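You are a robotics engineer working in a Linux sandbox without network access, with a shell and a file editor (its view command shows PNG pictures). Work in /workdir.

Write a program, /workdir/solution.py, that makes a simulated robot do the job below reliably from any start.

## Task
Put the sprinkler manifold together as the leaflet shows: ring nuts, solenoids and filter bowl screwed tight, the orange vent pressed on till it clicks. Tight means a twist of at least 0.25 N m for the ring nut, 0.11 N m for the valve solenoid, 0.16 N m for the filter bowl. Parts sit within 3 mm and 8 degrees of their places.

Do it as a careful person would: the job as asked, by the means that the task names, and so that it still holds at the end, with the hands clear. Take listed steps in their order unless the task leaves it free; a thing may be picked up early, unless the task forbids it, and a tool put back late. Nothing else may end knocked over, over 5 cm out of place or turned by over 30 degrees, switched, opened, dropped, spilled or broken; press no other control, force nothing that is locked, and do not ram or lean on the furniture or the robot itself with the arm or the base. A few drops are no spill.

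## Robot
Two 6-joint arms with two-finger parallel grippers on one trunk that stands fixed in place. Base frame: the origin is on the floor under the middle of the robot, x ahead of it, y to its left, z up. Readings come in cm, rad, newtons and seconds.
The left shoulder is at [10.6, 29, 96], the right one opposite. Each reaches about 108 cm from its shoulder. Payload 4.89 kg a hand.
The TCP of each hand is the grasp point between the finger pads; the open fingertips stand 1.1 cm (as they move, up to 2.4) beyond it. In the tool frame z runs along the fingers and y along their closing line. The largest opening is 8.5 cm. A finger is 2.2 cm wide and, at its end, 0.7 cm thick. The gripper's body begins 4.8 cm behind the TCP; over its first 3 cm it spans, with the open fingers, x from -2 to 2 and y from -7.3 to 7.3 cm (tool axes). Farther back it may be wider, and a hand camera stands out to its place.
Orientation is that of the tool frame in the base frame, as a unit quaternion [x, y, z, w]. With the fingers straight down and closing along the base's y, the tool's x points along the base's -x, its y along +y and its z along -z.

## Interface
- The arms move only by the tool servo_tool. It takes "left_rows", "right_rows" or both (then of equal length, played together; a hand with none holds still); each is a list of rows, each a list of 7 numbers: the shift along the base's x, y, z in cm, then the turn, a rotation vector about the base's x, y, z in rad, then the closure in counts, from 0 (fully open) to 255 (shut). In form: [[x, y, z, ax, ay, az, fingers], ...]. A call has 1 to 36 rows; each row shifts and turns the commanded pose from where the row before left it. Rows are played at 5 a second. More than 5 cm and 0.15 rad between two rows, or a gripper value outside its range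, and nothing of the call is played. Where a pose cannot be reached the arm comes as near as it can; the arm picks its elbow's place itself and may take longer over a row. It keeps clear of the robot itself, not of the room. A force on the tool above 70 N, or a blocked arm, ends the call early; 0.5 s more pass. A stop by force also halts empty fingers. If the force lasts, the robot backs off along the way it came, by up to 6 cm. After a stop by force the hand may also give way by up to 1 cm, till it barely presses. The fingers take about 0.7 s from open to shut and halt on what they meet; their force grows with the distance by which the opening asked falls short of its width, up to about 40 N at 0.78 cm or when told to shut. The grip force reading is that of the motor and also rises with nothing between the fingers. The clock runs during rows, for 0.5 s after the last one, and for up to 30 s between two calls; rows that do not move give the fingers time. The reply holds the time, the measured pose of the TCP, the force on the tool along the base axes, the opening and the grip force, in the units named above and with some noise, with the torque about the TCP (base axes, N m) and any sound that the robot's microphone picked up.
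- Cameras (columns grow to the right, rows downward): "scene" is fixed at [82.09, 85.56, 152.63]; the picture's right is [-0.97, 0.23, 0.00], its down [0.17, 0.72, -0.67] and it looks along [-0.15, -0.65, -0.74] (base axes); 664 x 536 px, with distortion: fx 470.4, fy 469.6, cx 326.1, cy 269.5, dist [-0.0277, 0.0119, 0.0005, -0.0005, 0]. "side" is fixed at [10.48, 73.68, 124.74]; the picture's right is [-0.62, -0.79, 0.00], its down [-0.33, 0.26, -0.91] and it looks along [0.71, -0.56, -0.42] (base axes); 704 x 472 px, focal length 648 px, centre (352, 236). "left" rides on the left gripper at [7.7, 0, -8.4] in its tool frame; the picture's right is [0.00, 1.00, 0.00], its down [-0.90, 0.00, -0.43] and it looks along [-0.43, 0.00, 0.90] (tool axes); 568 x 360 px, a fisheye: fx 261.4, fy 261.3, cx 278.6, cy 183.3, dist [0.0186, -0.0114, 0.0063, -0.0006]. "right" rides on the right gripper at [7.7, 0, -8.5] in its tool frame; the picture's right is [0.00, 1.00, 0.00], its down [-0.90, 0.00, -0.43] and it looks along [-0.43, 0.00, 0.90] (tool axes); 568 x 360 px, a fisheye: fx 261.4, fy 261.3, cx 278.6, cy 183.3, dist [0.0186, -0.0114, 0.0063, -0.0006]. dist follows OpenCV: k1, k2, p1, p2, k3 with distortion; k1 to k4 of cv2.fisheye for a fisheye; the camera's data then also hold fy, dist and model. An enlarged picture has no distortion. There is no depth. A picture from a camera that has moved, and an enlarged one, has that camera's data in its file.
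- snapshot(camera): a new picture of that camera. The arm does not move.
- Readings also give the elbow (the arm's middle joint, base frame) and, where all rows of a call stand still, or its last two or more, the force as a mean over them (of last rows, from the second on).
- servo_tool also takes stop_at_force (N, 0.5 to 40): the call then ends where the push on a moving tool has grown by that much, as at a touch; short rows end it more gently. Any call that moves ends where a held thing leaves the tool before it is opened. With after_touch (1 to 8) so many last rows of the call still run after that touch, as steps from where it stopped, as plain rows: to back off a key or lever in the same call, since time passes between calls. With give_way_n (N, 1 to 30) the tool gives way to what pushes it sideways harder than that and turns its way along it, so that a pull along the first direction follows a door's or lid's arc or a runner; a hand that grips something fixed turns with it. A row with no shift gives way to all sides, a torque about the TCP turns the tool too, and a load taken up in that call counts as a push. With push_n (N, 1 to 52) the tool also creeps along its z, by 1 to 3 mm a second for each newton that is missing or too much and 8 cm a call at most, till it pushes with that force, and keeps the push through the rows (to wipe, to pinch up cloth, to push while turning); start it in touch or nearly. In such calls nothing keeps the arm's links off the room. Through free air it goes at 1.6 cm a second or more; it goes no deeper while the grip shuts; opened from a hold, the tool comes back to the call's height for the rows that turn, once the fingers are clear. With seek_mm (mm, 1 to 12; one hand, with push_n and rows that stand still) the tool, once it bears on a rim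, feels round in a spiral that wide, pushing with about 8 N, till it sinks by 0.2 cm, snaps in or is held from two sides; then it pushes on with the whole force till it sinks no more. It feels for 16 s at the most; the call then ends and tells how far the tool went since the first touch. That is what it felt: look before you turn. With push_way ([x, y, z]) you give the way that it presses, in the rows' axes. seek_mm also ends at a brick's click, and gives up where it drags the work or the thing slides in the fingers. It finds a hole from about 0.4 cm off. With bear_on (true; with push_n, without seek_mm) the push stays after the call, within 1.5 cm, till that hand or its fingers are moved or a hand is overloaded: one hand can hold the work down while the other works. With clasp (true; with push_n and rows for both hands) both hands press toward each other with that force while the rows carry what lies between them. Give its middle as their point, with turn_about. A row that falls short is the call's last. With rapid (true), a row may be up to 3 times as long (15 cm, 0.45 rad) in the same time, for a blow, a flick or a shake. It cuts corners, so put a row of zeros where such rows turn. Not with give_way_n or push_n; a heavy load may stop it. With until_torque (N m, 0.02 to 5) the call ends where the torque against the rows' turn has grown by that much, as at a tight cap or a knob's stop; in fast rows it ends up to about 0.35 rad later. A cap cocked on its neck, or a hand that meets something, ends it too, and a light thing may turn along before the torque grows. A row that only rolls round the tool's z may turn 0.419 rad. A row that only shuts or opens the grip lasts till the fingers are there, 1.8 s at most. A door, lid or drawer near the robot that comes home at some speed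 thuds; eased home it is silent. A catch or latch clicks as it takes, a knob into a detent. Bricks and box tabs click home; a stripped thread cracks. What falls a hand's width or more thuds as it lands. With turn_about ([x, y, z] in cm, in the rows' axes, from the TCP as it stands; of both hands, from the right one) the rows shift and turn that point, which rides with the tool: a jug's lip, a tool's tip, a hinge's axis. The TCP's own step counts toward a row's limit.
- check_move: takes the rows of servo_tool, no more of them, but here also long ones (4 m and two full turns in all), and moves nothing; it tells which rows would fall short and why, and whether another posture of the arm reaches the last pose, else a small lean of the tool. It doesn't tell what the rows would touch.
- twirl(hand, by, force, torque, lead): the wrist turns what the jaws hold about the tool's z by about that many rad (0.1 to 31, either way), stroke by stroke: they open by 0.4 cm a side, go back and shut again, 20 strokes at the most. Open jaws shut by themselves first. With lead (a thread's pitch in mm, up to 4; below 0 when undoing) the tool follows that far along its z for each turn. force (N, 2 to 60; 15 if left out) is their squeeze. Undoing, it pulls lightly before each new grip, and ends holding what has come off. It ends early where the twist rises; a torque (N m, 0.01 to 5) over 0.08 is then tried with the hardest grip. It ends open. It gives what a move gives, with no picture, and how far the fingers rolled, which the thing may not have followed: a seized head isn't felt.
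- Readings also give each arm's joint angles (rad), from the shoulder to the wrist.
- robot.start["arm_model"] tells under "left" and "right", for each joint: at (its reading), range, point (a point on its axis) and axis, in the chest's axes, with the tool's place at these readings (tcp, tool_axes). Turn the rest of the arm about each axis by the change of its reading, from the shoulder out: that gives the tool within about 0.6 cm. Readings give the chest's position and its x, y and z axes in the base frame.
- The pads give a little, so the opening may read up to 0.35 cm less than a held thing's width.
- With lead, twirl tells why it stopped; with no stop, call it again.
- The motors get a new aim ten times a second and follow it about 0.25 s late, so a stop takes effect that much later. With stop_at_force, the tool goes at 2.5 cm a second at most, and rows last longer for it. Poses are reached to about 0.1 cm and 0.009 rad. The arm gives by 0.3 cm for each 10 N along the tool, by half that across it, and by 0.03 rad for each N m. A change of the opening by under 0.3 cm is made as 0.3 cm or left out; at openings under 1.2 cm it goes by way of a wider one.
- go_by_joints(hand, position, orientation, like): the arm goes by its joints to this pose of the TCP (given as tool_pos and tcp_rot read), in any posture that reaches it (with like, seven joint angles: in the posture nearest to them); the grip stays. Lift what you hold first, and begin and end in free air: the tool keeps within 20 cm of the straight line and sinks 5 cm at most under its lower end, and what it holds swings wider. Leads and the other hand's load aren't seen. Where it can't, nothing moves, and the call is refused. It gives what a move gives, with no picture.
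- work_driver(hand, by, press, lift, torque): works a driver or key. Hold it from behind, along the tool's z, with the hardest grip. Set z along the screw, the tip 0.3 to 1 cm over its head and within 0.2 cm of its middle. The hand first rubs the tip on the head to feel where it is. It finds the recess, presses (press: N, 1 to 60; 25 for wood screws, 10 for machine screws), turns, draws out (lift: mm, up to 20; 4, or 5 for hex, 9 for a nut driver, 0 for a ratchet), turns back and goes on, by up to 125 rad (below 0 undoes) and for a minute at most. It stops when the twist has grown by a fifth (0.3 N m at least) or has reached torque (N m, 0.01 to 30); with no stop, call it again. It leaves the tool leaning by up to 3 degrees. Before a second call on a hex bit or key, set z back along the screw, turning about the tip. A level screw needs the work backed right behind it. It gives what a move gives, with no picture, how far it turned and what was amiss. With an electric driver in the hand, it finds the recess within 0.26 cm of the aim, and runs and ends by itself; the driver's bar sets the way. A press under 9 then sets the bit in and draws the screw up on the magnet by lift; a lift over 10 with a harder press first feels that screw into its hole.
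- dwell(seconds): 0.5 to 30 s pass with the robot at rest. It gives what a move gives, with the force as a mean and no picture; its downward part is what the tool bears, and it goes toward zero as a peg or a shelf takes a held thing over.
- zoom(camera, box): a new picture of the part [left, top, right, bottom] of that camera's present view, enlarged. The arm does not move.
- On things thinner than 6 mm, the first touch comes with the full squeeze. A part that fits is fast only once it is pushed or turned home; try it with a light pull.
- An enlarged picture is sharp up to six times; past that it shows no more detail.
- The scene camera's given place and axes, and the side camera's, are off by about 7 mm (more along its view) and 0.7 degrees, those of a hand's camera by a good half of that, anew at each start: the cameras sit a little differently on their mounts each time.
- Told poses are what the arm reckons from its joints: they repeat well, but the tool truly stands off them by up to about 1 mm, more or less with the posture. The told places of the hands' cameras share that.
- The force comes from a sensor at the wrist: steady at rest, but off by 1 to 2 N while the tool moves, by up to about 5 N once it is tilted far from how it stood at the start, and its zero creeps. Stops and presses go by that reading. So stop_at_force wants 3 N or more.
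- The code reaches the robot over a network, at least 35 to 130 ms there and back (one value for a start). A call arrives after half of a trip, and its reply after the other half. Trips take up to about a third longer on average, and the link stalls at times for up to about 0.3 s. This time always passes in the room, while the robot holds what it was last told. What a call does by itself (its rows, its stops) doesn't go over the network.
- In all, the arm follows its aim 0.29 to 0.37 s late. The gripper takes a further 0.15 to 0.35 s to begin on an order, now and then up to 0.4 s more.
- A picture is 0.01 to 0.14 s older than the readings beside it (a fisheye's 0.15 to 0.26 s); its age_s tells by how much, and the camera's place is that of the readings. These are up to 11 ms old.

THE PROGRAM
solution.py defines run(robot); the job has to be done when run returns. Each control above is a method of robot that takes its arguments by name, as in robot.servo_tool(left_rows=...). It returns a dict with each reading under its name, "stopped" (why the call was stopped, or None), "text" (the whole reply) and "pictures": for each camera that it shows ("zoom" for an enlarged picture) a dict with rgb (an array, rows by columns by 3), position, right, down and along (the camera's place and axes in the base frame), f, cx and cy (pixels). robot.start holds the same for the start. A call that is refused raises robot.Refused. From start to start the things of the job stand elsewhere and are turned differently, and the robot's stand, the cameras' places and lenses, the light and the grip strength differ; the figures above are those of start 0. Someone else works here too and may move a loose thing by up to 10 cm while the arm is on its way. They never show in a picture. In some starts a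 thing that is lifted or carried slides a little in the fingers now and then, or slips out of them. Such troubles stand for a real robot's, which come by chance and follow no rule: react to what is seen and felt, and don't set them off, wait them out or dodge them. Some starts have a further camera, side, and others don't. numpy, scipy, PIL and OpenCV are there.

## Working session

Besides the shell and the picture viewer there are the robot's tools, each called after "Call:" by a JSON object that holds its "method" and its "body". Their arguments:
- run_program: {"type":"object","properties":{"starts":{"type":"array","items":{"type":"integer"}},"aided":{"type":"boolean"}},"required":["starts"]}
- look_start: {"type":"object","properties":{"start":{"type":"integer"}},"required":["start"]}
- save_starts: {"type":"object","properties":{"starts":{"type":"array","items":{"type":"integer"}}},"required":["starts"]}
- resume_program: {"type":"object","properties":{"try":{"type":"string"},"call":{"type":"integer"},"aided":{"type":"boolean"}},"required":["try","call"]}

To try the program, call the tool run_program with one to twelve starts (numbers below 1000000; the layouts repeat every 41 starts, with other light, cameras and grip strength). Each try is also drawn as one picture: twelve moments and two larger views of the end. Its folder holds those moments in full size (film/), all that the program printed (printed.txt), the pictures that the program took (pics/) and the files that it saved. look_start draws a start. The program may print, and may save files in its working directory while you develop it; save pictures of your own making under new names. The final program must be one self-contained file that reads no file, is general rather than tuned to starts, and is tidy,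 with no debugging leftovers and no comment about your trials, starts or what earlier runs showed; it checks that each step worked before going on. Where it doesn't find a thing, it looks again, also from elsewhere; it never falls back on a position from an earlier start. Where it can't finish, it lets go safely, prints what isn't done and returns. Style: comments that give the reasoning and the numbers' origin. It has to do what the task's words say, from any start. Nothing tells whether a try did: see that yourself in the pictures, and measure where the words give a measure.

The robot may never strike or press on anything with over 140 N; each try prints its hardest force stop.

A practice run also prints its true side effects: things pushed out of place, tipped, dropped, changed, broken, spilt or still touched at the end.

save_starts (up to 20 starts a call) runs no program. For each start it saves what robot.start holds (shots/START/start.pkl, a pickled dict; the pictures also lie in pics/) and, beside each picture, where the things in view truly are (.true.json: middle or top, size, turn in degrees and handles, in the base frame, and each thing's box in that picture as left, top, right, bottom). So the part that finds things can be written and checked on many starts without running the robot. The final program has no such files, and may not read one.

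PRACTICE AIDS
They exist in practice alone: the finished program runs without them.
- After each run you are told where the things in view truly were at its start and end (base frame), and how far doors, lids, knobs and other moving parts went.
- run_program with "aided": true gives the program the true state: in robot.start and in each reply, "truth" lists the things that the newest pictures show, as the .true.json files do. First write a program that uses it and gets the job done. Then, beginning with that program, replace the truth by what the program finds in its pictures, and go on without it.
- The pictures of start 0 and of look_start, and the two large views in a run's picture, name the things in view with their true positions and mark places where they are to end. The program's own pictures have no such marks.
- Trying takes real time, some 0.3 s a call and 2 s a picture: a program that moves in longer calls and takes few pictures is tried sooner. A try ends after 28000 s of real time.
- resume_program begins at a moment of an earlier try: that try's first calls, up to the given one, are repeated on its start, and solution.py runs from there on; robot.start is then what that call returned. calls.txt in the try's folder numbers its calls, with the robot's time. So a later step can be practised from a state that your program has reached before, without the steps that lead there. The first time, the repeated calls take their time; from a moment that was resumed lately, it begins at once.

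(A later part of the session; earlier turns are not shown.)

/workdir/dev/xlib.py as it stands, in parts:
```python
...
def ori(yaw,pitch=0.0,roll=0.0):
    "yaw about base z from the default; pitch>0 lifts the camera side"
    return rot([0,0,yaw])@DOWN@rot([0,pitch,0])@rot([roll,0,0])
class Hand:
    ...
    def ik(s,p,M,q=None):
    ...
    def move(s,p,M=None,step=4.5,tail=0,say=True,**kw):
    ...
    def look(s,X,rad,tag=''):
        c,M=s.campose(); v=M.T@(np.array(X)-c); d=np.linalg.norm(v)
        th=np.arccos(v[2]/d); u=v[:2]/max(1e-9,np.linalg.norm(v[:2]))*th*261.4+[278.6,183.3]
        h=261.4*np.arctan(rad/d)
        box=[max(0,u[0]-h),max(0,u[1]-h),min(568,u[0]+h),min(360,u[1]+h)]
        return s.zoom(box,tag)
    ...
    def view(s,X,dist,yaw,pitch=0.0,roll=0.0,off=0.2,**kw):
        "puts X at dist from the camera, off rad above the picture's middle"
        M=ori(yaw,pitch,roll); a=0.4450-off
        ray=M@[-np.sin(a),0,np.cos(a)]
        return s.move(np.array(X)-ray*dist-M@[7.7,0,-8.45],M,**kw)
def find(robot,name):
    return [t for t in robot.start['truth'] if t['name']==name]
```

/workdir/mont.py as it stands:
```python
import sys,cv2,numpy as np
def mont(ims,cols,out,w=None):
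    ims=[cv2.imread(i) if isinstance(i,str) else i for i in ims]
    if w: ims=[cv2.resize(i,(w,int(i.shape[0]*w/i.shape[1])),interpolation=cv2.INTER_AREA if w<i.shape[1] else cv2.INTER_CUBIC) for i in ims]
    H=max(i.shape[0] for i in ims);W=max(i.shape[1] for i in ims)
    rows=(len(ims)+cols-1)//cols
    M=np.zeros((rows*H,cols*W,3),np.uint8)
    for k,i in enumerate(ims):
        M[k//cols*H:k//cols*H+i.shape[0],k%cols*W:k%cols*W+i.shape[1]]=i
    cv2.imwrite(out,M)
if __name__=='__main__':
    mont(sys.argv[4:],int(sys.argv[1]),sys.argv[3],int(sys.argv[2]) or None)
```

Call:
{"method": "run_program", "body": {"starts": [0,1,2], "aided": true}}

```text
start 0: the program ran to its end; ended at 33 s after 38 calls; force stops 0; side effects: none; picture: runs/005_start0/film.png
truly, at the start (base frame, cm): sprinkler manifold middle [76.1, 17.9, 77.5], turned -91.0 degrees; valve diaphragm middle [79.9, 38.9, 76.2], turned 171.0 degrees; bonnet spring middle [78.1, 59.8, 74.8], turned 179.0 degrees; valve bonnet middle [69.9, 53.6, 76.2], turned 18.0 degrees; valve diaphragm middle [94.7, 41.5, 76.2], turned -52.0 degrees; bonnet spring middle [97.0, 46.5, 75.1], turned -147.0 degrees; valve bonnet middle [83.6, 51.7, 76.6], turned 16.0 degrees; filter screen middle [87.4, 57.4, 78.1], turned -55.0 degrees; ring nut middle [76.0, -10.9, 76.1], turned 27.0 degrees; valve solenoid middle [87.2, -11.5, 76.5], turned 1.0 degrees; ring nut middle [76.6, -20.7, 76.1], turned 82.0 degrees; valve solenoid middle [85.2, -0.5, 76.5], turned 85.0 degrees; filter bowl middle [91.0, -16.2, 78.5], turned -89.0 degrees; air vent middle [93.7, -8.3, 76.8], turned 97.0 degrees; parts board middle [83.0, 46.5, 75.0], turned -90.0 degrees; parts board middle [82.6, -10.8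, 75.0], turned -89.0 degrees
truly, at the end (base frame, cm): sprinkler manifold middle [76.1, 17.9, 77.5], turned -91.0 degrees; valve diaphragm middle [79.9, 38.9, 76.2], turned 171.0 degrees; bonnet spring middle [78.1, 59.8, 74.8], turned 179.0 degrees; valve bonnet middle [69.9, 53.6, 76.2], turned 18.0 degrees; valve diaphragm middle [94.7, 41.5, 76.2], turned -52.0 degrees; bonnet spring middle [97.0, 46.5, 75.1], turned -147.0 degrees; valve bonnet middle [83.6, 51.7, 76.6], turned 16.0 degrees; filter screen middle [87.4, 57.4, 78.1], turned -55.0 degrees; ring nut middle [76.0, -10.9, 76.1], turned 27.0 degrees; valve solenoid middle [87.2, -11.5, 76.5], turned 1.0 degrees; ring nut middle [76.6, -20.7, 76.1], turned 82.0 degrees; valve solenoid middle [85.2, -0.5, 76.5], turned 85.0 degrees; filter bowl middle [91.0, -16.2, 78.5], turned -89.0 degrees; air vent middle [93.7, -8.3, 76.8], turned 97.0 degrees; parts board middle [83.0, 46.5, 75.0], turned -90.0 degrees; parts board middle [82.6, -10.8, 75.0], turned -89.0 degrees
move left 8 err [ 0.02 -0.12 -0.08] [0. 0. 0.] pos [ 76.06  17.78 100.01] F [-0.3 -0.4  0.3] None 2.5
move left 9 err [-0.03  0.07  0.05] [ 0.  0. -0.] pos [ 76.05  17.91 100.14] F [ 0.2 -0.3 -0.3] None 5.1
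move left 4 err [ 0.   -0.03  0.04] [-0.002  0.     0.001] pos [74.28 11.3  92.93] F [-0.5 -0.1 -0.8] None 6.8
move left 11 err [ 0.06  0.03 -0.02] [-0.004 -0.004 -0.002] pos [80.68 17.93 97.64] F [-0.6  0.1 -0.1] None 9.8
move left 6 err [ 0.03 -0.03 -0.02] [ 0.    -0.001  0.   ] pos [67.81 17.87 92.11] F [ 0.8 -1.4 -0.6] None 11.8
move left 11 err [ 0.01  0.03 -0.04] [ 0.003 -0.004  0.003] pos [74.29 24.5  92.85] F [ 0.5 -0.9  0.5] None 14.9
move left 4 err [-0.05 -0.03  0.01] [-0.     0.003  0.   ] pos [ 76.03  17.93 100.1 ] F [ 0.  -0.4 -0.5] None 16.5
move left 6 err [-0.01  0.01  0.08] [0.004 0.002 0.001] pos [80.95 23.41 94.82] F [0.  0.  1.1] None 18.6
UNREACHABLE [80.96459401 12.39828887 94.73659277]
move left 9 err [ 0.07 -0.09 -0.01] [-0.    -0.001 -0.004] pos [ 95.83  25.61 100.94] F [-0.1 -1.3 -1.3] None 21.3
move left 9 err [-0.07  0.   -0.05] [ 0.    -0.004 -0.002] pos [ 63.56  48.04 107.37] F [ 0.  -0.4 -0.6] None 24.4
UNREACHABLE [ 76.03819761  17.9        100.0943944 ]
UNREACHABLE [ 76.08346793  17.8404498  100.0943944 ]
move right 10 err [-0.04 -0.08  0.  ] [-0.003  0.     0.003] pos [74.24 11.25 92.89] F [ 0.9 -0.4  0.1] None 27.6
UNREACHABLE [80.61821238 17.9        97.6583137 ]
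move right 10 err [-0.01 -0.04  0.04] [ 0.006 -0.001 -0.   ] pos [67.77 17.86 92.17] F [ 0.6 -0.9  0.7] None 30.6
UNREACHABLE [74.27599623 24.47024845 92.88828946]
UNREACHABLE [ 76.08346793  17.9595502  100.0943944 ]
UNREACHABLE [80.96459401 23.40171113 94.73659277]
UNREACHABLE [80.96459401 12.39828887 94.73659277]
move right 8 err [ 0.02  0.03 -0.02] [ 0.    -0.004  0.002] pos [ 55.41  -8.18 109.01] F [ 0.2 -0.3 -0.4] None 33.4
real 1798267798.0955386 1798267866.5938728

start 1: the program ran to its end; ended at 38 s after 38 calls; force stops 0; side effects: none; picture: runs/005_start1/film.png
truly, at the start (base frame, cm): sprinkler manifold middle [81.2, 21.6, 77.5], turned -165.0 degrees; valve diaphragm middle [84.1, 40.3, 76.2], turned 72.0 degrees; bonnet spring middle [70.6, 59.0, 75.1], turned -35.0 degrees; valve bonnet middle [76.7, 42.2, 76.6], turned -15.0 degrees; valve diaphragm middle [96.6, 41.8, 75.7], turned 56.0 degrees; bonnet spring middle [89.7, 36.3, 76.3], turned 93.0 degrees; valve bonnet middle [86.6, 56.6, 76.6], turned -14.0 degrees; filter screen middle [89.9, 48.9, 78.1], turned -8.0 degrees; ring nut middle [77.5, -1.5, 76.1], turned 65.0 degrees; valve solenoid middle [80.6, -18.1, 76.5], turned -147.0 degrees; ring nut middle [71.9, -11.9, 76.1], turned -26.0 degrees; valve solenoid middle [83.9, -9.8, 76.5], turned 58.0 degrees; filter bowl middle [91.7, -15.5, 77.2], turned 154.0 degrees; air vent middle [94.6, -6.8, 76.8], turned -146.0 degrees; parts board middle [82.6, -9.2, 75.0], turned -97.0 degrees; parts board middle [83.3, 46.1, 75.0], turned -89.0 degrees
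truly, at the end (base frame, cm): sprinkler manifold middle [81.2, 21.6, 77.5], turned -165.0 degrees; valve diaphragm middle [84.1, 40.3, 76.2], turned 72.0 degrees; bonnet spring middle [70.6, 59.0, 75.1], turned -35.0 degrees; valve bonnet middle [76.7, 42.2, 76.6], turned -15.0 degrees; valve diaphragm middle [96.6, 41.8, 75.7], turned 56.0 degrees; bonnet spring middle [89.7, 36.3, 76.3], turned 93.0 degrees; valve bonnet middle [86.6, 56.6, 76.6], turned -14.0 degrees; filter screen middle [89.9, 48.9, 78.1], turned -8.0 degrees; ring nut middle [77.5, -1.5, 76.1], turned 65.0 degrees; valve solenoid middle [80.6, -18.1, 76.5], turned -147.0 degrees; ring nut middle [71.9, -11.9, 76.1], turned -26.0 degrees; valve solenoid middle [83.9, -9.8, 76.5], turned 58.0 degrees; filter bowl middle [91.7, -15.5, 77.2], turned 154.0 degrees; air vent middle [94.6, -6.8, 76.8], turned -146.0 degrees; parts board middle [82.6, -9.2, 75.0], turned -97.0 degrees; parts board middle [83.3, 46.1, 75.0], turned -89.0 degrees
move left 7 err [-0.06  0.09  0.08] [0. 0. 0.] pos [ 81.08  21.69 100.17] F [-0.1  0.4 -0.1] None 3.1
move left 9 err [ 0.05 -0.09 -0.09] [ 0.     0.003 -0.   ] pos [ 81.23  21.45 100.  ] F [ 0.4 -0.1  0. ] None 6.8
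move left 4 err [ 0.05 -0.01  0.03] [ 0.    -0.002 -0.001] pos [79.43 15.02 92.92] F [-0.4  0.1  0.4] None 8.5
move left 11 err [-0.06  0.01 -0.02] [-0.004 -0.002 -0.002] pos [85.66 21.61 97.64] F [-0.3  0.4  0. ] None 11.7
move left 6 err [-0.07  0.05  0.03] [ 0.001 -0.003  0.003] pos [72.81 21.65 92.16] F [ 0.9 -0.5  0.8] None 13.8
move left 11 err [ 0.04 -0.03 -0.03] [ 0.007 -0.001  0.006] pos [79.42 28.14 92.86] F [0.5 0.  0.4] None 17.0
move left 4 err [ 0.05 -0.02 -0.02] [-0.001  0.006  0.   ] pos [ 81.23  21.64 100.07] F [0.2 0.7 0. ] None 19.8
move left 6 err [ 0.04  0.03 -0.05] [ 0.001 -0.002 -0.003] pos [86.1  27.13 94.69] F [ 0.2  0.6 -0.3] None 22.0
UNREACHABLE [86.06459401 16.09828887 94.73659277]
move left 9 err [-0.1  -0.07  0.04] [ 0.    -0.001  0.   ] pos [ 95.66  25.63 100.99] F [ 0.2 -0.5  1.2] None 25.2
move left 9 err [0.11 0.03 0.  ] [-0.006 -0.008 -0.002] pos [ 59.55  36.36 106.81] F [ 0.5  0.2 -0.2] None 28.8
UNREACHABLE [ 81.13819761  21.6        100.0943944 ]
UNREACHABLE [ 81.18346793  21.5404498  100.0943944 ]
move right 10 err [-0.07 -0.02 -0.02] [-0.     0.004  0.002] pos [79.31 15.01 92.87] F [ 1.1 -0.9  1.8] None 31.9
UNREACHABLE [85.71821238 21.6        97.6583137 ]
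move right 10 err [0.13 0.04 0.05] [-0.003  0.001 -0.003] pos [73.01 21.64 92.18] F [-1.4  0.1  1.8] None 35.0
UNREACHABLE [79.37599623 28.17024845 92.88828946]
UNREACHABLE [ 81.18346793  21.6595502  100.0943944 ]
UNREACHABLE [86.06459401 27.10171113 94.73659277]
UNREACHABLE [86.06459401 16.09828887 94.73659277]
move right 8 err [-0.06  0.03 -0.06] [ 0.004 -0.006  0.004] pos [ 55.48  -7.43 102.4 ] F [0.4 0.4 0.7] None 38.2
real 1798267796.7563 1798267871.3424046

start 2: the program ran to its end; ended at 37 s after 38 calls; force stops 0; side effects: none; picture: runs/005_start2/film.png
truly, at the start (base frame, cm): sprinkler manifold middle [78.3, 19.0, 77.5], turned -18.0 degrees; valve diaphragm middle [76.8, 39.3, 76.2], turned -90.0 degrees; bonnet spring middle [81.2, 49.9, 76.3], turned 162.0 degrees; valve bonnet middle [72.8, 51.9, 76.6], turned -135.0 degrees; valve diaphragm middle [90.0, 35.9, 76.2], turned 101.0 degrees; bonnet spring middle [94.9, 41.0, 76.3], turned 179.0 degrees; valve bonnet middle [94.8, 59.1, 76.0], turned 170.0 degrees; filter screen middle [82.8, 56.7, 78.1], turned -180.0 degrees; ring nut middle [74.7, 1.3, 75.8], turned -28.0 degrees; valve solenoid middle [76.6, -6.2, 76.5], turned -64.0 degrees; ring nut middle [74.9, -21.8, 75.8], turned 81.0 degrees; valve solenoid middle [86.4, 5.2, 75.3], turned -118.0 degrees; filter bowl middle [95.4, -14.7, 77.2], turned 96.0 degrees; air vent middle [92.7, -7.0, 76.8], turned 44.0 degrees; parts board middle [84.0, -10.0, 75.0], turned -84.0 degrees; parts board middle [83.0, 46.5, 75.0], turned -90.0 degrees
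truly, at the end (base frame, cm): sprinkler manifold middle [78.3, 19.0, 77.5], turned -18.0 degrees; valve diaphragm middle [76.8, 39.3, 76.2], turned -90.0 degrees; bonnet spring middle [81.2, 49.9, 76.3], turned 162.0 degrees; valve bonnet middle [72.8, 51.9, 76.6], turned -135.0 degrees; valve diaphragm middle [90.0, 35.9, 76.2], turned 101.0 degrees; bonnet spring middle [94.9, 41.0, 76.3], turned 179.0 degrees; valve bonnet middle [94.8, 59.1, 76.0], turned 170.0 degrees; filter screen middle [82.8, 56.7, 78.1], turned -180.0 degrees; ring nut middle [74.7, 1.3, 75.8], turned -28.0 degrees; valve solenoid middle [76.6, -6.2, 76.5], turned -64.0 degrees; ring nut middle [74.9, -21.8, 75.8], turned 81.0 degrees; valve solenoid middle [86.4, 5.2, 75.3], turned -118.0 degrees; filter bowl middle [95.4, -14.7, 77.2], turned 96.0 degrees; air vent middle [92.7, -7.0, 76.8], turned 44.0 degrees; parts board middle [84.0, -10.0, 75.0], turned -84.0 degrees; parts board middle [83.0, 46.5, 75.0], turned -90.0 degrees
move left 7 err [ 0.03  0.14 -0.  ] [ 0.    -0.002  0.   ] pos [ 78.27  19.14 100.09] F [0.3 0.2 0.3] None 3.1
move left 9 err [-0.03 -0.11  0.08] [ 0.     0.    -0.001] pos [ 78.25  18.83 100.17] F [0.3 0.  0.1] None 6.7
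move left 4 err [ 0.06  0.09 -0.06] [-0.005  0.     0.003] pos [76.54 12.52 92.83] F [-1.3  0.2  0.6] None 8.4
move left 11 err [-0.04 -0.12  0.07] [-0.002 -0.004 -0.004] pos [82.78 18.88 97.73] F [ 0.2 -0.4 -0.7] None 11.5
move left 6 err [ 0.02  0.07 -0.04] [-0.001  0.001  0.002] pos [70.   19.07 92.09] F [0.3 1.6 1. ] None 13.7
move left 11 err [ 0.04 -0.05  0.05] [-0.003 -0.004 -0.002] pos [76.52 25.52 92.94] F [0.9 1.3 0.2] None 16.8
move left 4 err [-0.   -0.03 -0.09] [0.004 0.002 0.   ] pos [ 78.28  19.03 100.  ] F [ 0.1  0.3 -0.2] None 18.5
move left 6 err [-0.04 -0.01  0.07] [ 0.001 -0.003  0.006] pos [83.12 24.49 94.81] F [ 1.1 -0.1 -0.4] None 20.6
UNREACHABLE [83.16459401 13.49828887 94.73659277]
move left 9 err [-0.09 -0.07 -0.06] [-0.002  0.009 -0.005] pos [ 95.67  25.63 100.89] F [-0.5  2.3  1.3] None 23.5
move left 10 err [ 0.04  0.11 -0.09] [ 0.002 -0.012 -0.002] pos [ 55.07  38.11 105.53] F [0.2 0.2 0.1] None 27.2
UNREACHABLE [ 78.23819761  19.         100.0943944 ]
UNREACHABLE [ 78.28346793  18.9404498  100.0943944 ]
move right 10 err [-0.13  0.04  0.04] [-0.004  0.002  0.003] pos [76.35 12.47 92.93] F [-0.4  0.7 -0.8] None 30.3
UNREACHABLE [82.81821238 19.         97.6583137 ]
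move right 10 err [ 0.09 -0.1  -0.03] [ 0.003 -0.005 -0.003] pos [70.07 18.9  92.1 ] F [-0.7 -0.2  0.5] None 33.4
UNREACHABLE [76.47599623 25.57024845 92.88828946]
UNREACHABLE [ 78.28346793  19.0595502  100.0943944 ]
UNREACHABLE [83.16459401 24.50171113 94.73659277]
UNREACHABLE [83.16459401 13.49828887 94.73659277]
move right 8 err [-0.04  0.04  0.06] [-0.004 -0.004  0.   ] pos [ 55.69  -5.92 105.67] F [ 0.1  0.2 -0.3] None 36.7
real 1798267795.215443 1798267867.5251822
```

```bash
cd /workdir; ls runs; grep real runs/*/printed.txt; ls runs/00[5-9]*
```

```text
002_start0
004_start0
005_start0
005_start1
005_start2
runs/005_start0/printed.txt:real 1798267798.0955386 1798267866.5938728
runs/005_start1/printed.txt:real 1798267796.7563 1798267871.3424046
runs/005_start2/printed.txt:real 1798267795.215443 1798267867.5251822
runs/005_start0:
calls.txt
film
film.png
log.pkl
pics
printed.txt
solution.py

runs/005_start1:
calls.txt
film
film.png
log.pkl
pics
printed.txt
solution.py

runs/005_start2:
calls.txt
film
film.png
log.pkl
pics
printed.txt
solution.py
```

```bash
cd /workdir; python3 - <<'EOF'
import pickle,cv2,numpy as np
from mont import mont
d=pickle.load(open('runs/005_start0/log.pkl','rb'))
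ims=[cv2.rotate(e['pic']['rgb'][...,::-1],cv2.ROTATE_180) for e in d['log'] if e['tag']=='leaf']
mont([ims[i] for i in (1,3,5,2,4,6)],3,'tmp/m.png')
ims=[e['pic']['rgb'][...,::-1].copy() for e in d['log'] if e['tag']=='cal']
mont(ims[:6],3,'tmp/m2.png')
EOF
```

```text
(no output)
```

View /workdir/tmp/m.png

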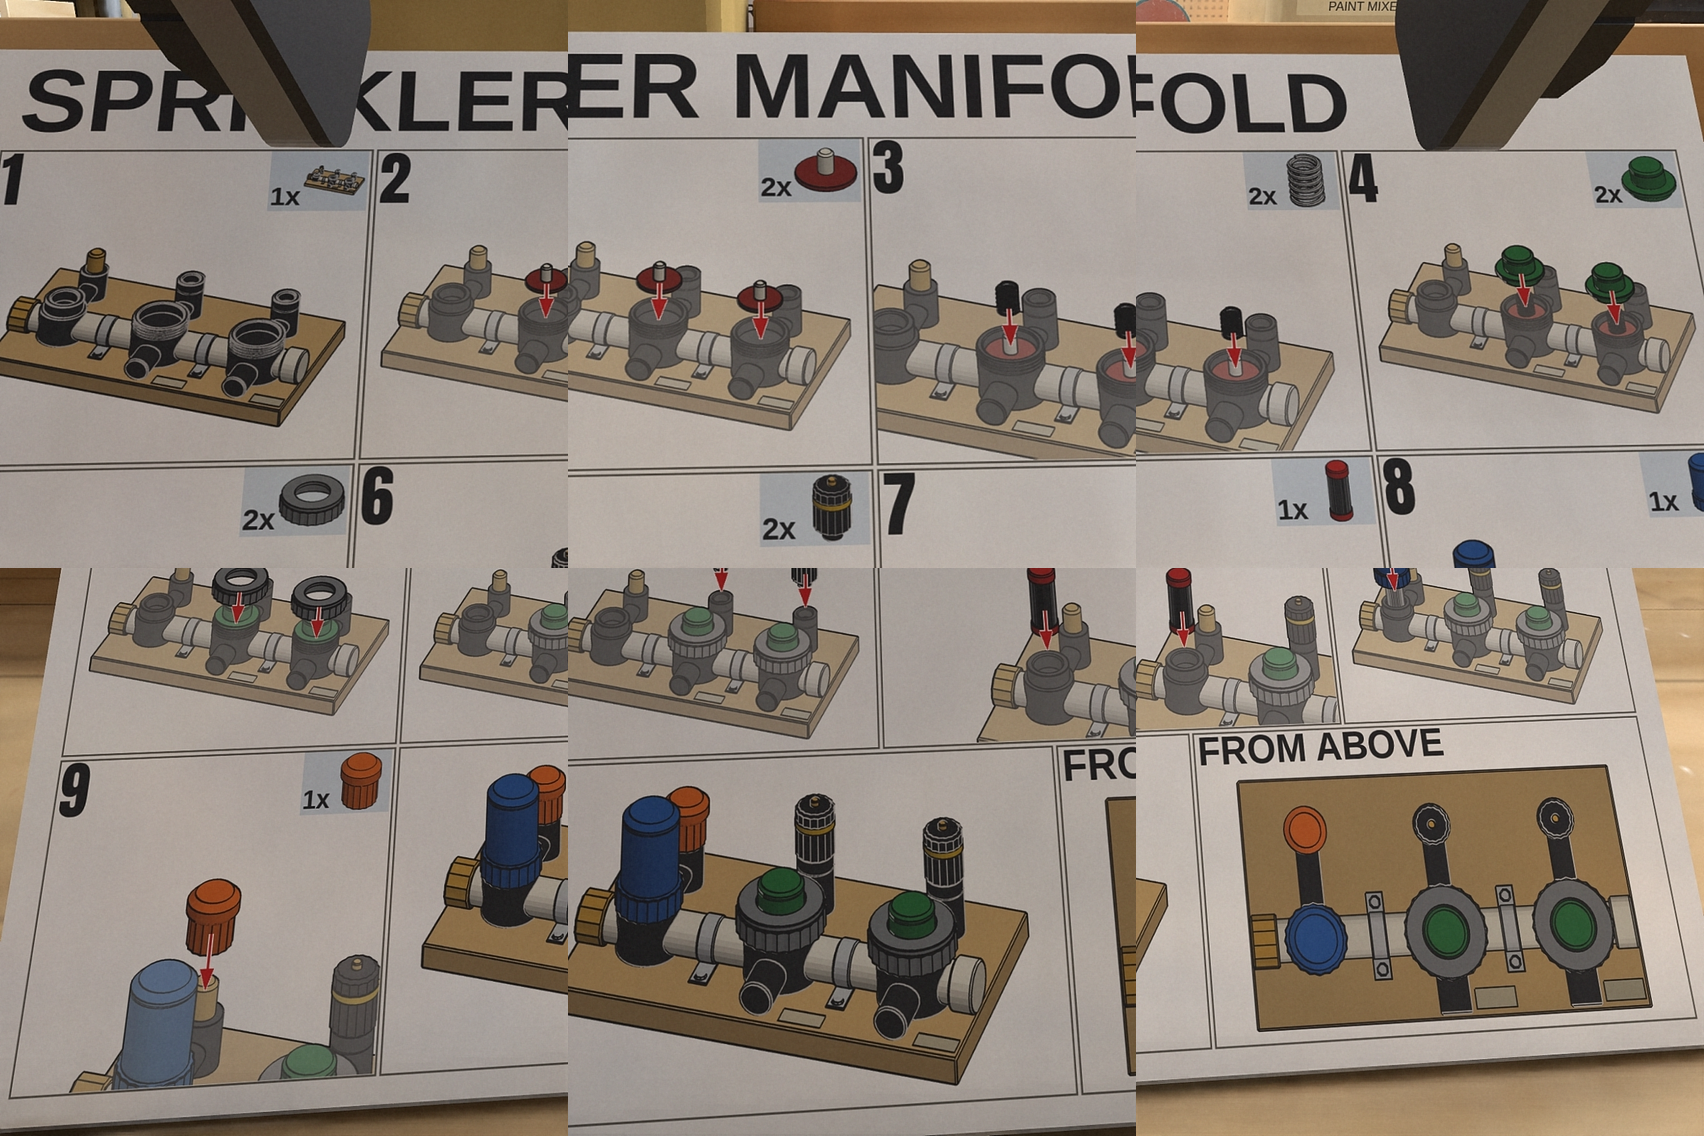

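View /workdir/tmp/m2.png

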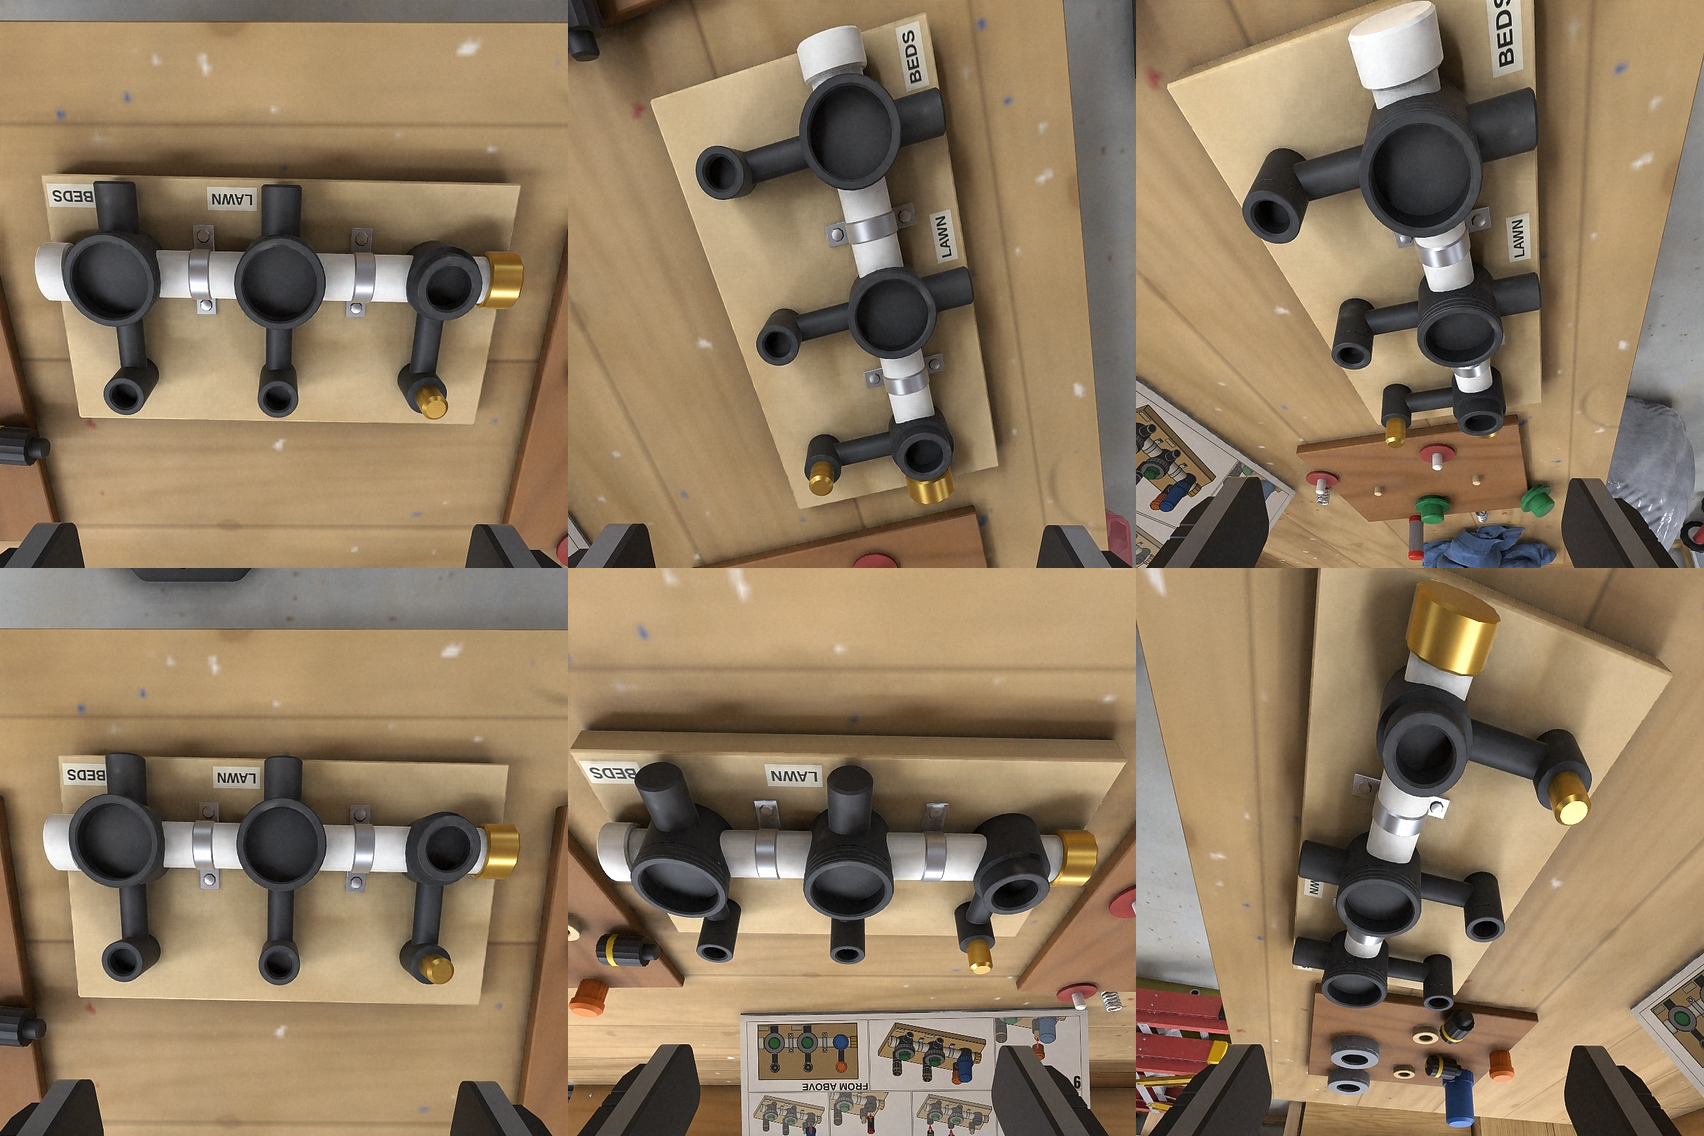

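```bash
cd /workdir; cat > dev/calib.py <<'EOF'
import pickle,cv2,numpy as np,sys
from scipy.optimize import least_squares
from scipy.spatial.transform import Rotation as R
np.set_printoptions(precision=3,suppress=True,linewidth=200)
def rot(v): return cv2.Rodrigues(np.asarray(v,float))[0]
class V:
    def __init__(s,pic,fix=np.zeros(6)):
        s.rgb=pic['rgb'];s.f=pic['f'];s.c=np.array([pic['cx'],pic['cy']])
        s.M0=np.array([pic['right'],pic['down'],pic['along']]).T; u,_,vt=np.linalg.svd(s.M0); s.M0=u@vt
        s.p0=np.array(pic['position']); s.set(fix)
    def set(s,fix):
        s.p=s.p0+s.M0@fix[:3]; s.M=s.M0@rot(fix[3:6]); return s
    def px(s,X):
        v=(X-s.p)@s.M; return v[...,:2]/v[...,2:]*s.f+s.c-0.5
    def ray(s,u):
        u=(np.asarray(u,float)+0.5-s.c)/s.f
        return np.concatenate([u,np.ones_like(u[...,:1])],-1)@s.M.T
    def hit(s,u,z):
        d=s.ray(u); return s.p+d*((z-s.p[2])/d[...,2:])
def ortho(v,C,z,half=24,res=0.06):
    g=np.arange(-half,half,res); X=np.stack([*np.meshgrid(g+C[0],g+C[1]),np.full((len(g),len(g)),z)],-1)
    u=v.px(X).astype(np.float32)
    im=cv2.remap(v.rgb,u[...,0],u[...,1],cv2.INTER_LINEAR,borderMode=cv2.BORDER_REPLICATE)
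    ok=(u>4).all(-1)&(u[...,0]<v.rgb.shape[1]-5)&(u[...,1]<v.rgb.shape[0]-5)&(((X-v.p)@v.M)[...,2]>1)&(np.linalg.norm(X-v.p,axis=-1)<48)
    return im,ok,X
def calibrate(pics,C,z=74.0,verbose=True):
    views=[V(p) for p in pics]; x=np.r_[np.zeros(6),z]
    for it in range(2):
        O=[]
        for v in views:
            im,ok,X=ortho(v.set(x),C,x[6])
            g=np.log(im[...,2].astype(np.float32)+im[...,1]+20)
            g=cv2.GaussianBlur(g,(0,0),1.2)-cv2.GaussianBlur(g,(0,0),8)
            ok&=im.max(-1)>70
            O.append((g,cv2.erode(ok.astype(np.uint8),np.ones((41,41)))))
        pairs=[];W=16;S=22 if it==0 else 6
        for i in range(len(views)):
            for j in range(i+1,len(views)):
                m=O[i][1]&O[j][1]; m[:40]=0;m[-40:]=0;m[:,:40]=0;m[:,-40:]=0
                P=cv2.goodFeaturesToTrack(np.clip(O[i][0],-0.12,0.12),150,0.02,14,mask=m,blockSize=15)
                a=[];b=[]
                for px,py in (P[:,0].astype(int) if P is not None else []):
                    r=cv2.matchTemplate(O[j][0][py-W-S:py+W+S+1,px-W-S:px+W+S+1],O[i][0][py-W:py+W+1,px-W:px+W+1],cv2.TM_CCOEFF_NORMED)
                    _,s,_,(u,w)=cv2.minMaxLoc(r)
                    if s<0.85 or min(u,w)==0 or max(u,w)==2*S: continue
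                    Hs=np.array([[r[w,u+1]-2*s+r[w,u-1],0],[0,r[w+1,u]-2*s+r[w-1,u]]]); Hs[0,1]=Hs[1,0]=(r[w+1,u+1]+r[w-1,u-1]-r[w+1,u-1]-r[w-1,u+1])/4
                    if np.linalg.eigvalsh(Hs).max()>-0.008: continue
                    d=np.array([u-S,w-S])-np.linalg.solve(Hs,[(r[w,u+1]-r[w,u-1])/2,(r[w+1,u]-r[w-1,u])/2])
                    a.append(views[i].px(X[py,px])); b.append(views[j].px(X[py,px]+np.r_[d*0.06,0]))
                if a: pairs.append((i,j,np.array(a),np.array(b)))
        def res(x):
            for v in views: v.set(x)
            return np.concatenate([(views[i].hit(a,x[6])-views[j].hit(b,x[6]))[:,:2].ravel() for i,j,a,b in pairs])
        for sc in (0.2,0.05,0.02):
            x=least_squares(res,x,loss='cauchy',f_scale=sc,x_scale=[1,1,1,.03,.03,.03,1]).x
        r=res(x)
        if verbose: print(it,len(r)//2,x[:3],x[3:6]*1000,x[6].round(3),'med',np.median(np.abs(r)).round(4),'inl',(np.abs(r)<0.06).mean().round(2))
    return x
if __name__=='__main__':
    for s in range(3):
        d=pickle.load(open(f'runs/005_start{s}/log.pkl','rb'))
        C=d['start']['truth'][0]['centre']
        pics=[e['pic'] for e in d['log'] if e['tag']=='cal' and e['side']=='left'][:8]
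        x=calibrate(pics,C); np.save(f'tmp/cal{s}.npy',x)
        calibrate([pics[i] for i in (1,4,6)],C); calibrate([pics[i] for i in (0,2,5)],C)
EOF
time python3 dev/calib.py
```

```text
0 384 [0.014 0.093 0.634] [ 6.482  1.204 -4.154] 74.048 med 0.0422 inl 0.62
1 308 [0.014 0.083 0.611] [ 5.848  1.405 -4.751] 74.044 med 0.0325 inl 0.74
0 27 [-0.037  0.157  0.416] [ 7.392  3.66  -7.746] 74.072 med 0.0183 inl 0.61
1 23 [0.1   0.179 0.538] [ 6.634 -1.052 -3.76 ] 74.177 med 0.0144 inl 0.74
0 60 [0.042 0.074 0.563] [ 6.008 -0.865 -1.58 ] 74.033 med 0.014 inl 0.84
1 55 [0.011 0.093 0.656] [ 6.872  1.143 -4.045] 74.045 med 0.0157 inl 0.89
0 355 [-0.097  0.538 -0.501] [-0.514 -2.504 -3.498] 73.978 med 0.0575 inl 0.51
1 218 [-0.042  0.486 -0.409] [-1.217 -4.077 -3.493] 73.976 med 0.0315 inl 0.73
0 31 [-0.107  0.413 -0.411] [-2.519 -1.857 -4.892] 73.928 med 0.041 inl 0.58
1 19 [-0.16   0.349 -0.085] [-2.94   0.106 -7.033] 74.004 med 0.016 inl 0.74
0 17 [ 0.769  0.007 -0.352] [ -5.82  -44.004  19.413] 74.935 med 0.1636 inl 0.32
1 8 [ 0.986 -0.62   1.687] [-12.037 -43.196 -15.593] 75.144 med 0.014 inl 0.69
0 386 [-0.076 -0.091 -0.225] [2.428 0.422 1.242] 74.063 med 0.0409 inl 0.62
1 312 [-0.073 -0.09  -0.264] [2.316 0.246 1.459] 74.055 med 0.0306 inl 0.71
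0 41 [-0.057 -0.14  -0.214] [1.509 0.444 0.165] 74.053 med 0.0132 inl 0.9
1 38 [-0.039 -0.127 -0.301] [ 1.434  0.224 -0.707] 74.039 med 0.0159 inl 0.92
0 25 [-0.058 -0.126  0.183] [ 4.243 -0.52   1.301] 74.026 med 0.0161 inl 0.84
1 22 [-0.055 -0.131  0.174] [ 4.092 -0.739  1.727] 74.022 med 0.0089 inl 0.91
real	0m12.399s
user	0m12.005s
sys	0m0.638s
```

```bash
cd /workdir; cat > dev/x2.py <<'EOF'
import sys
def run(robot):
    sys.stdout=open('log.txt','w')
    t0=time.time()
    L=Hand(robot,'left');Rr=Hand(robot,'right')
    T=robot.start['truth']
    C=np.array(find(robot,'sprinkler manifold')[0]['centre'])
    def camto(H,c,yaw,pitch,roll=0):
        for dp in (0,-0.15,-0.3,-0.45):
            M=ori(yaw,pitch+dp,roll); p=np.array(c)-M@[7.7,0,-8.45]
            if H.ik(p,M) is not None: return H.move(p,M)
        print('NO VIEW',c); return 'no'
    for H in (L,Rr):
        home=H.pos,H.rot
        base=H.P[0]
        if H is L:
            camto(H,[70,52,115],0,0); H.look([84,50,75],25,'survey')
            camto(H,[70,22,115],0,0); H.look([84,18,75],25,'survey')
            az=np.arctan2(*(C-base)[1::-1])
            for yaw,pitch,roll,d in [(az,-0.1,0,30),(az+1.4,0,0,29),(az+1.4,-0.55,0,27),(az,-0.6,0,27),(az-1.4,-0.55,0,27),(az-1.4,0,0,29)]:
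                if not H.view(C,d,yaw,pitch,roll): H.look(C,15,'cal')
        else:
            camto(H,[70,-12,115],0,-0.2); H.look([85,-10,75],25,'survey')
            az=np.arctan2(*(C-base)[1::-1])
            for yaw,pitch,roll,d in [(az,-0.45,0,32),(az+0.8,-0.5,0,30),(az-0.8,-0.5,0,30)]:
                if not H.view(C,d,yaw,pitch,roll): H.look(C,15,'cal')
        for i,t in enumerate(T):
            if 'size' not in t or t['name'] in ('sprinkler manifold','parts board','leaflet'): continue
            X=np.array(t['centre'])
            if (X[1]>18)!=(H is L): continue
            az=np.arctan2(*(X-base)[1::-1]); Rz=rot([0,0,az])
            for sy in (-1,1):
                if not camto(H,X+Rz@[-9,7*sy,19],az,-0.2): H.look(X,max(3.2,np.linalg.norm(t['size'])/2+0.7),f'part{i}')
        H.move(*home)
    pickle.dump(dict(start={k:v for k,v in robot.start.items() if k!='pictures'},log=L.log+Rr.log),open('log.pkl','wb'))
    print('real',t0,time.time()); sys.stdout.flush()
EOF
cat dev/xlib.py dev/x2.py > solution.py
```

```text
(no output)
```

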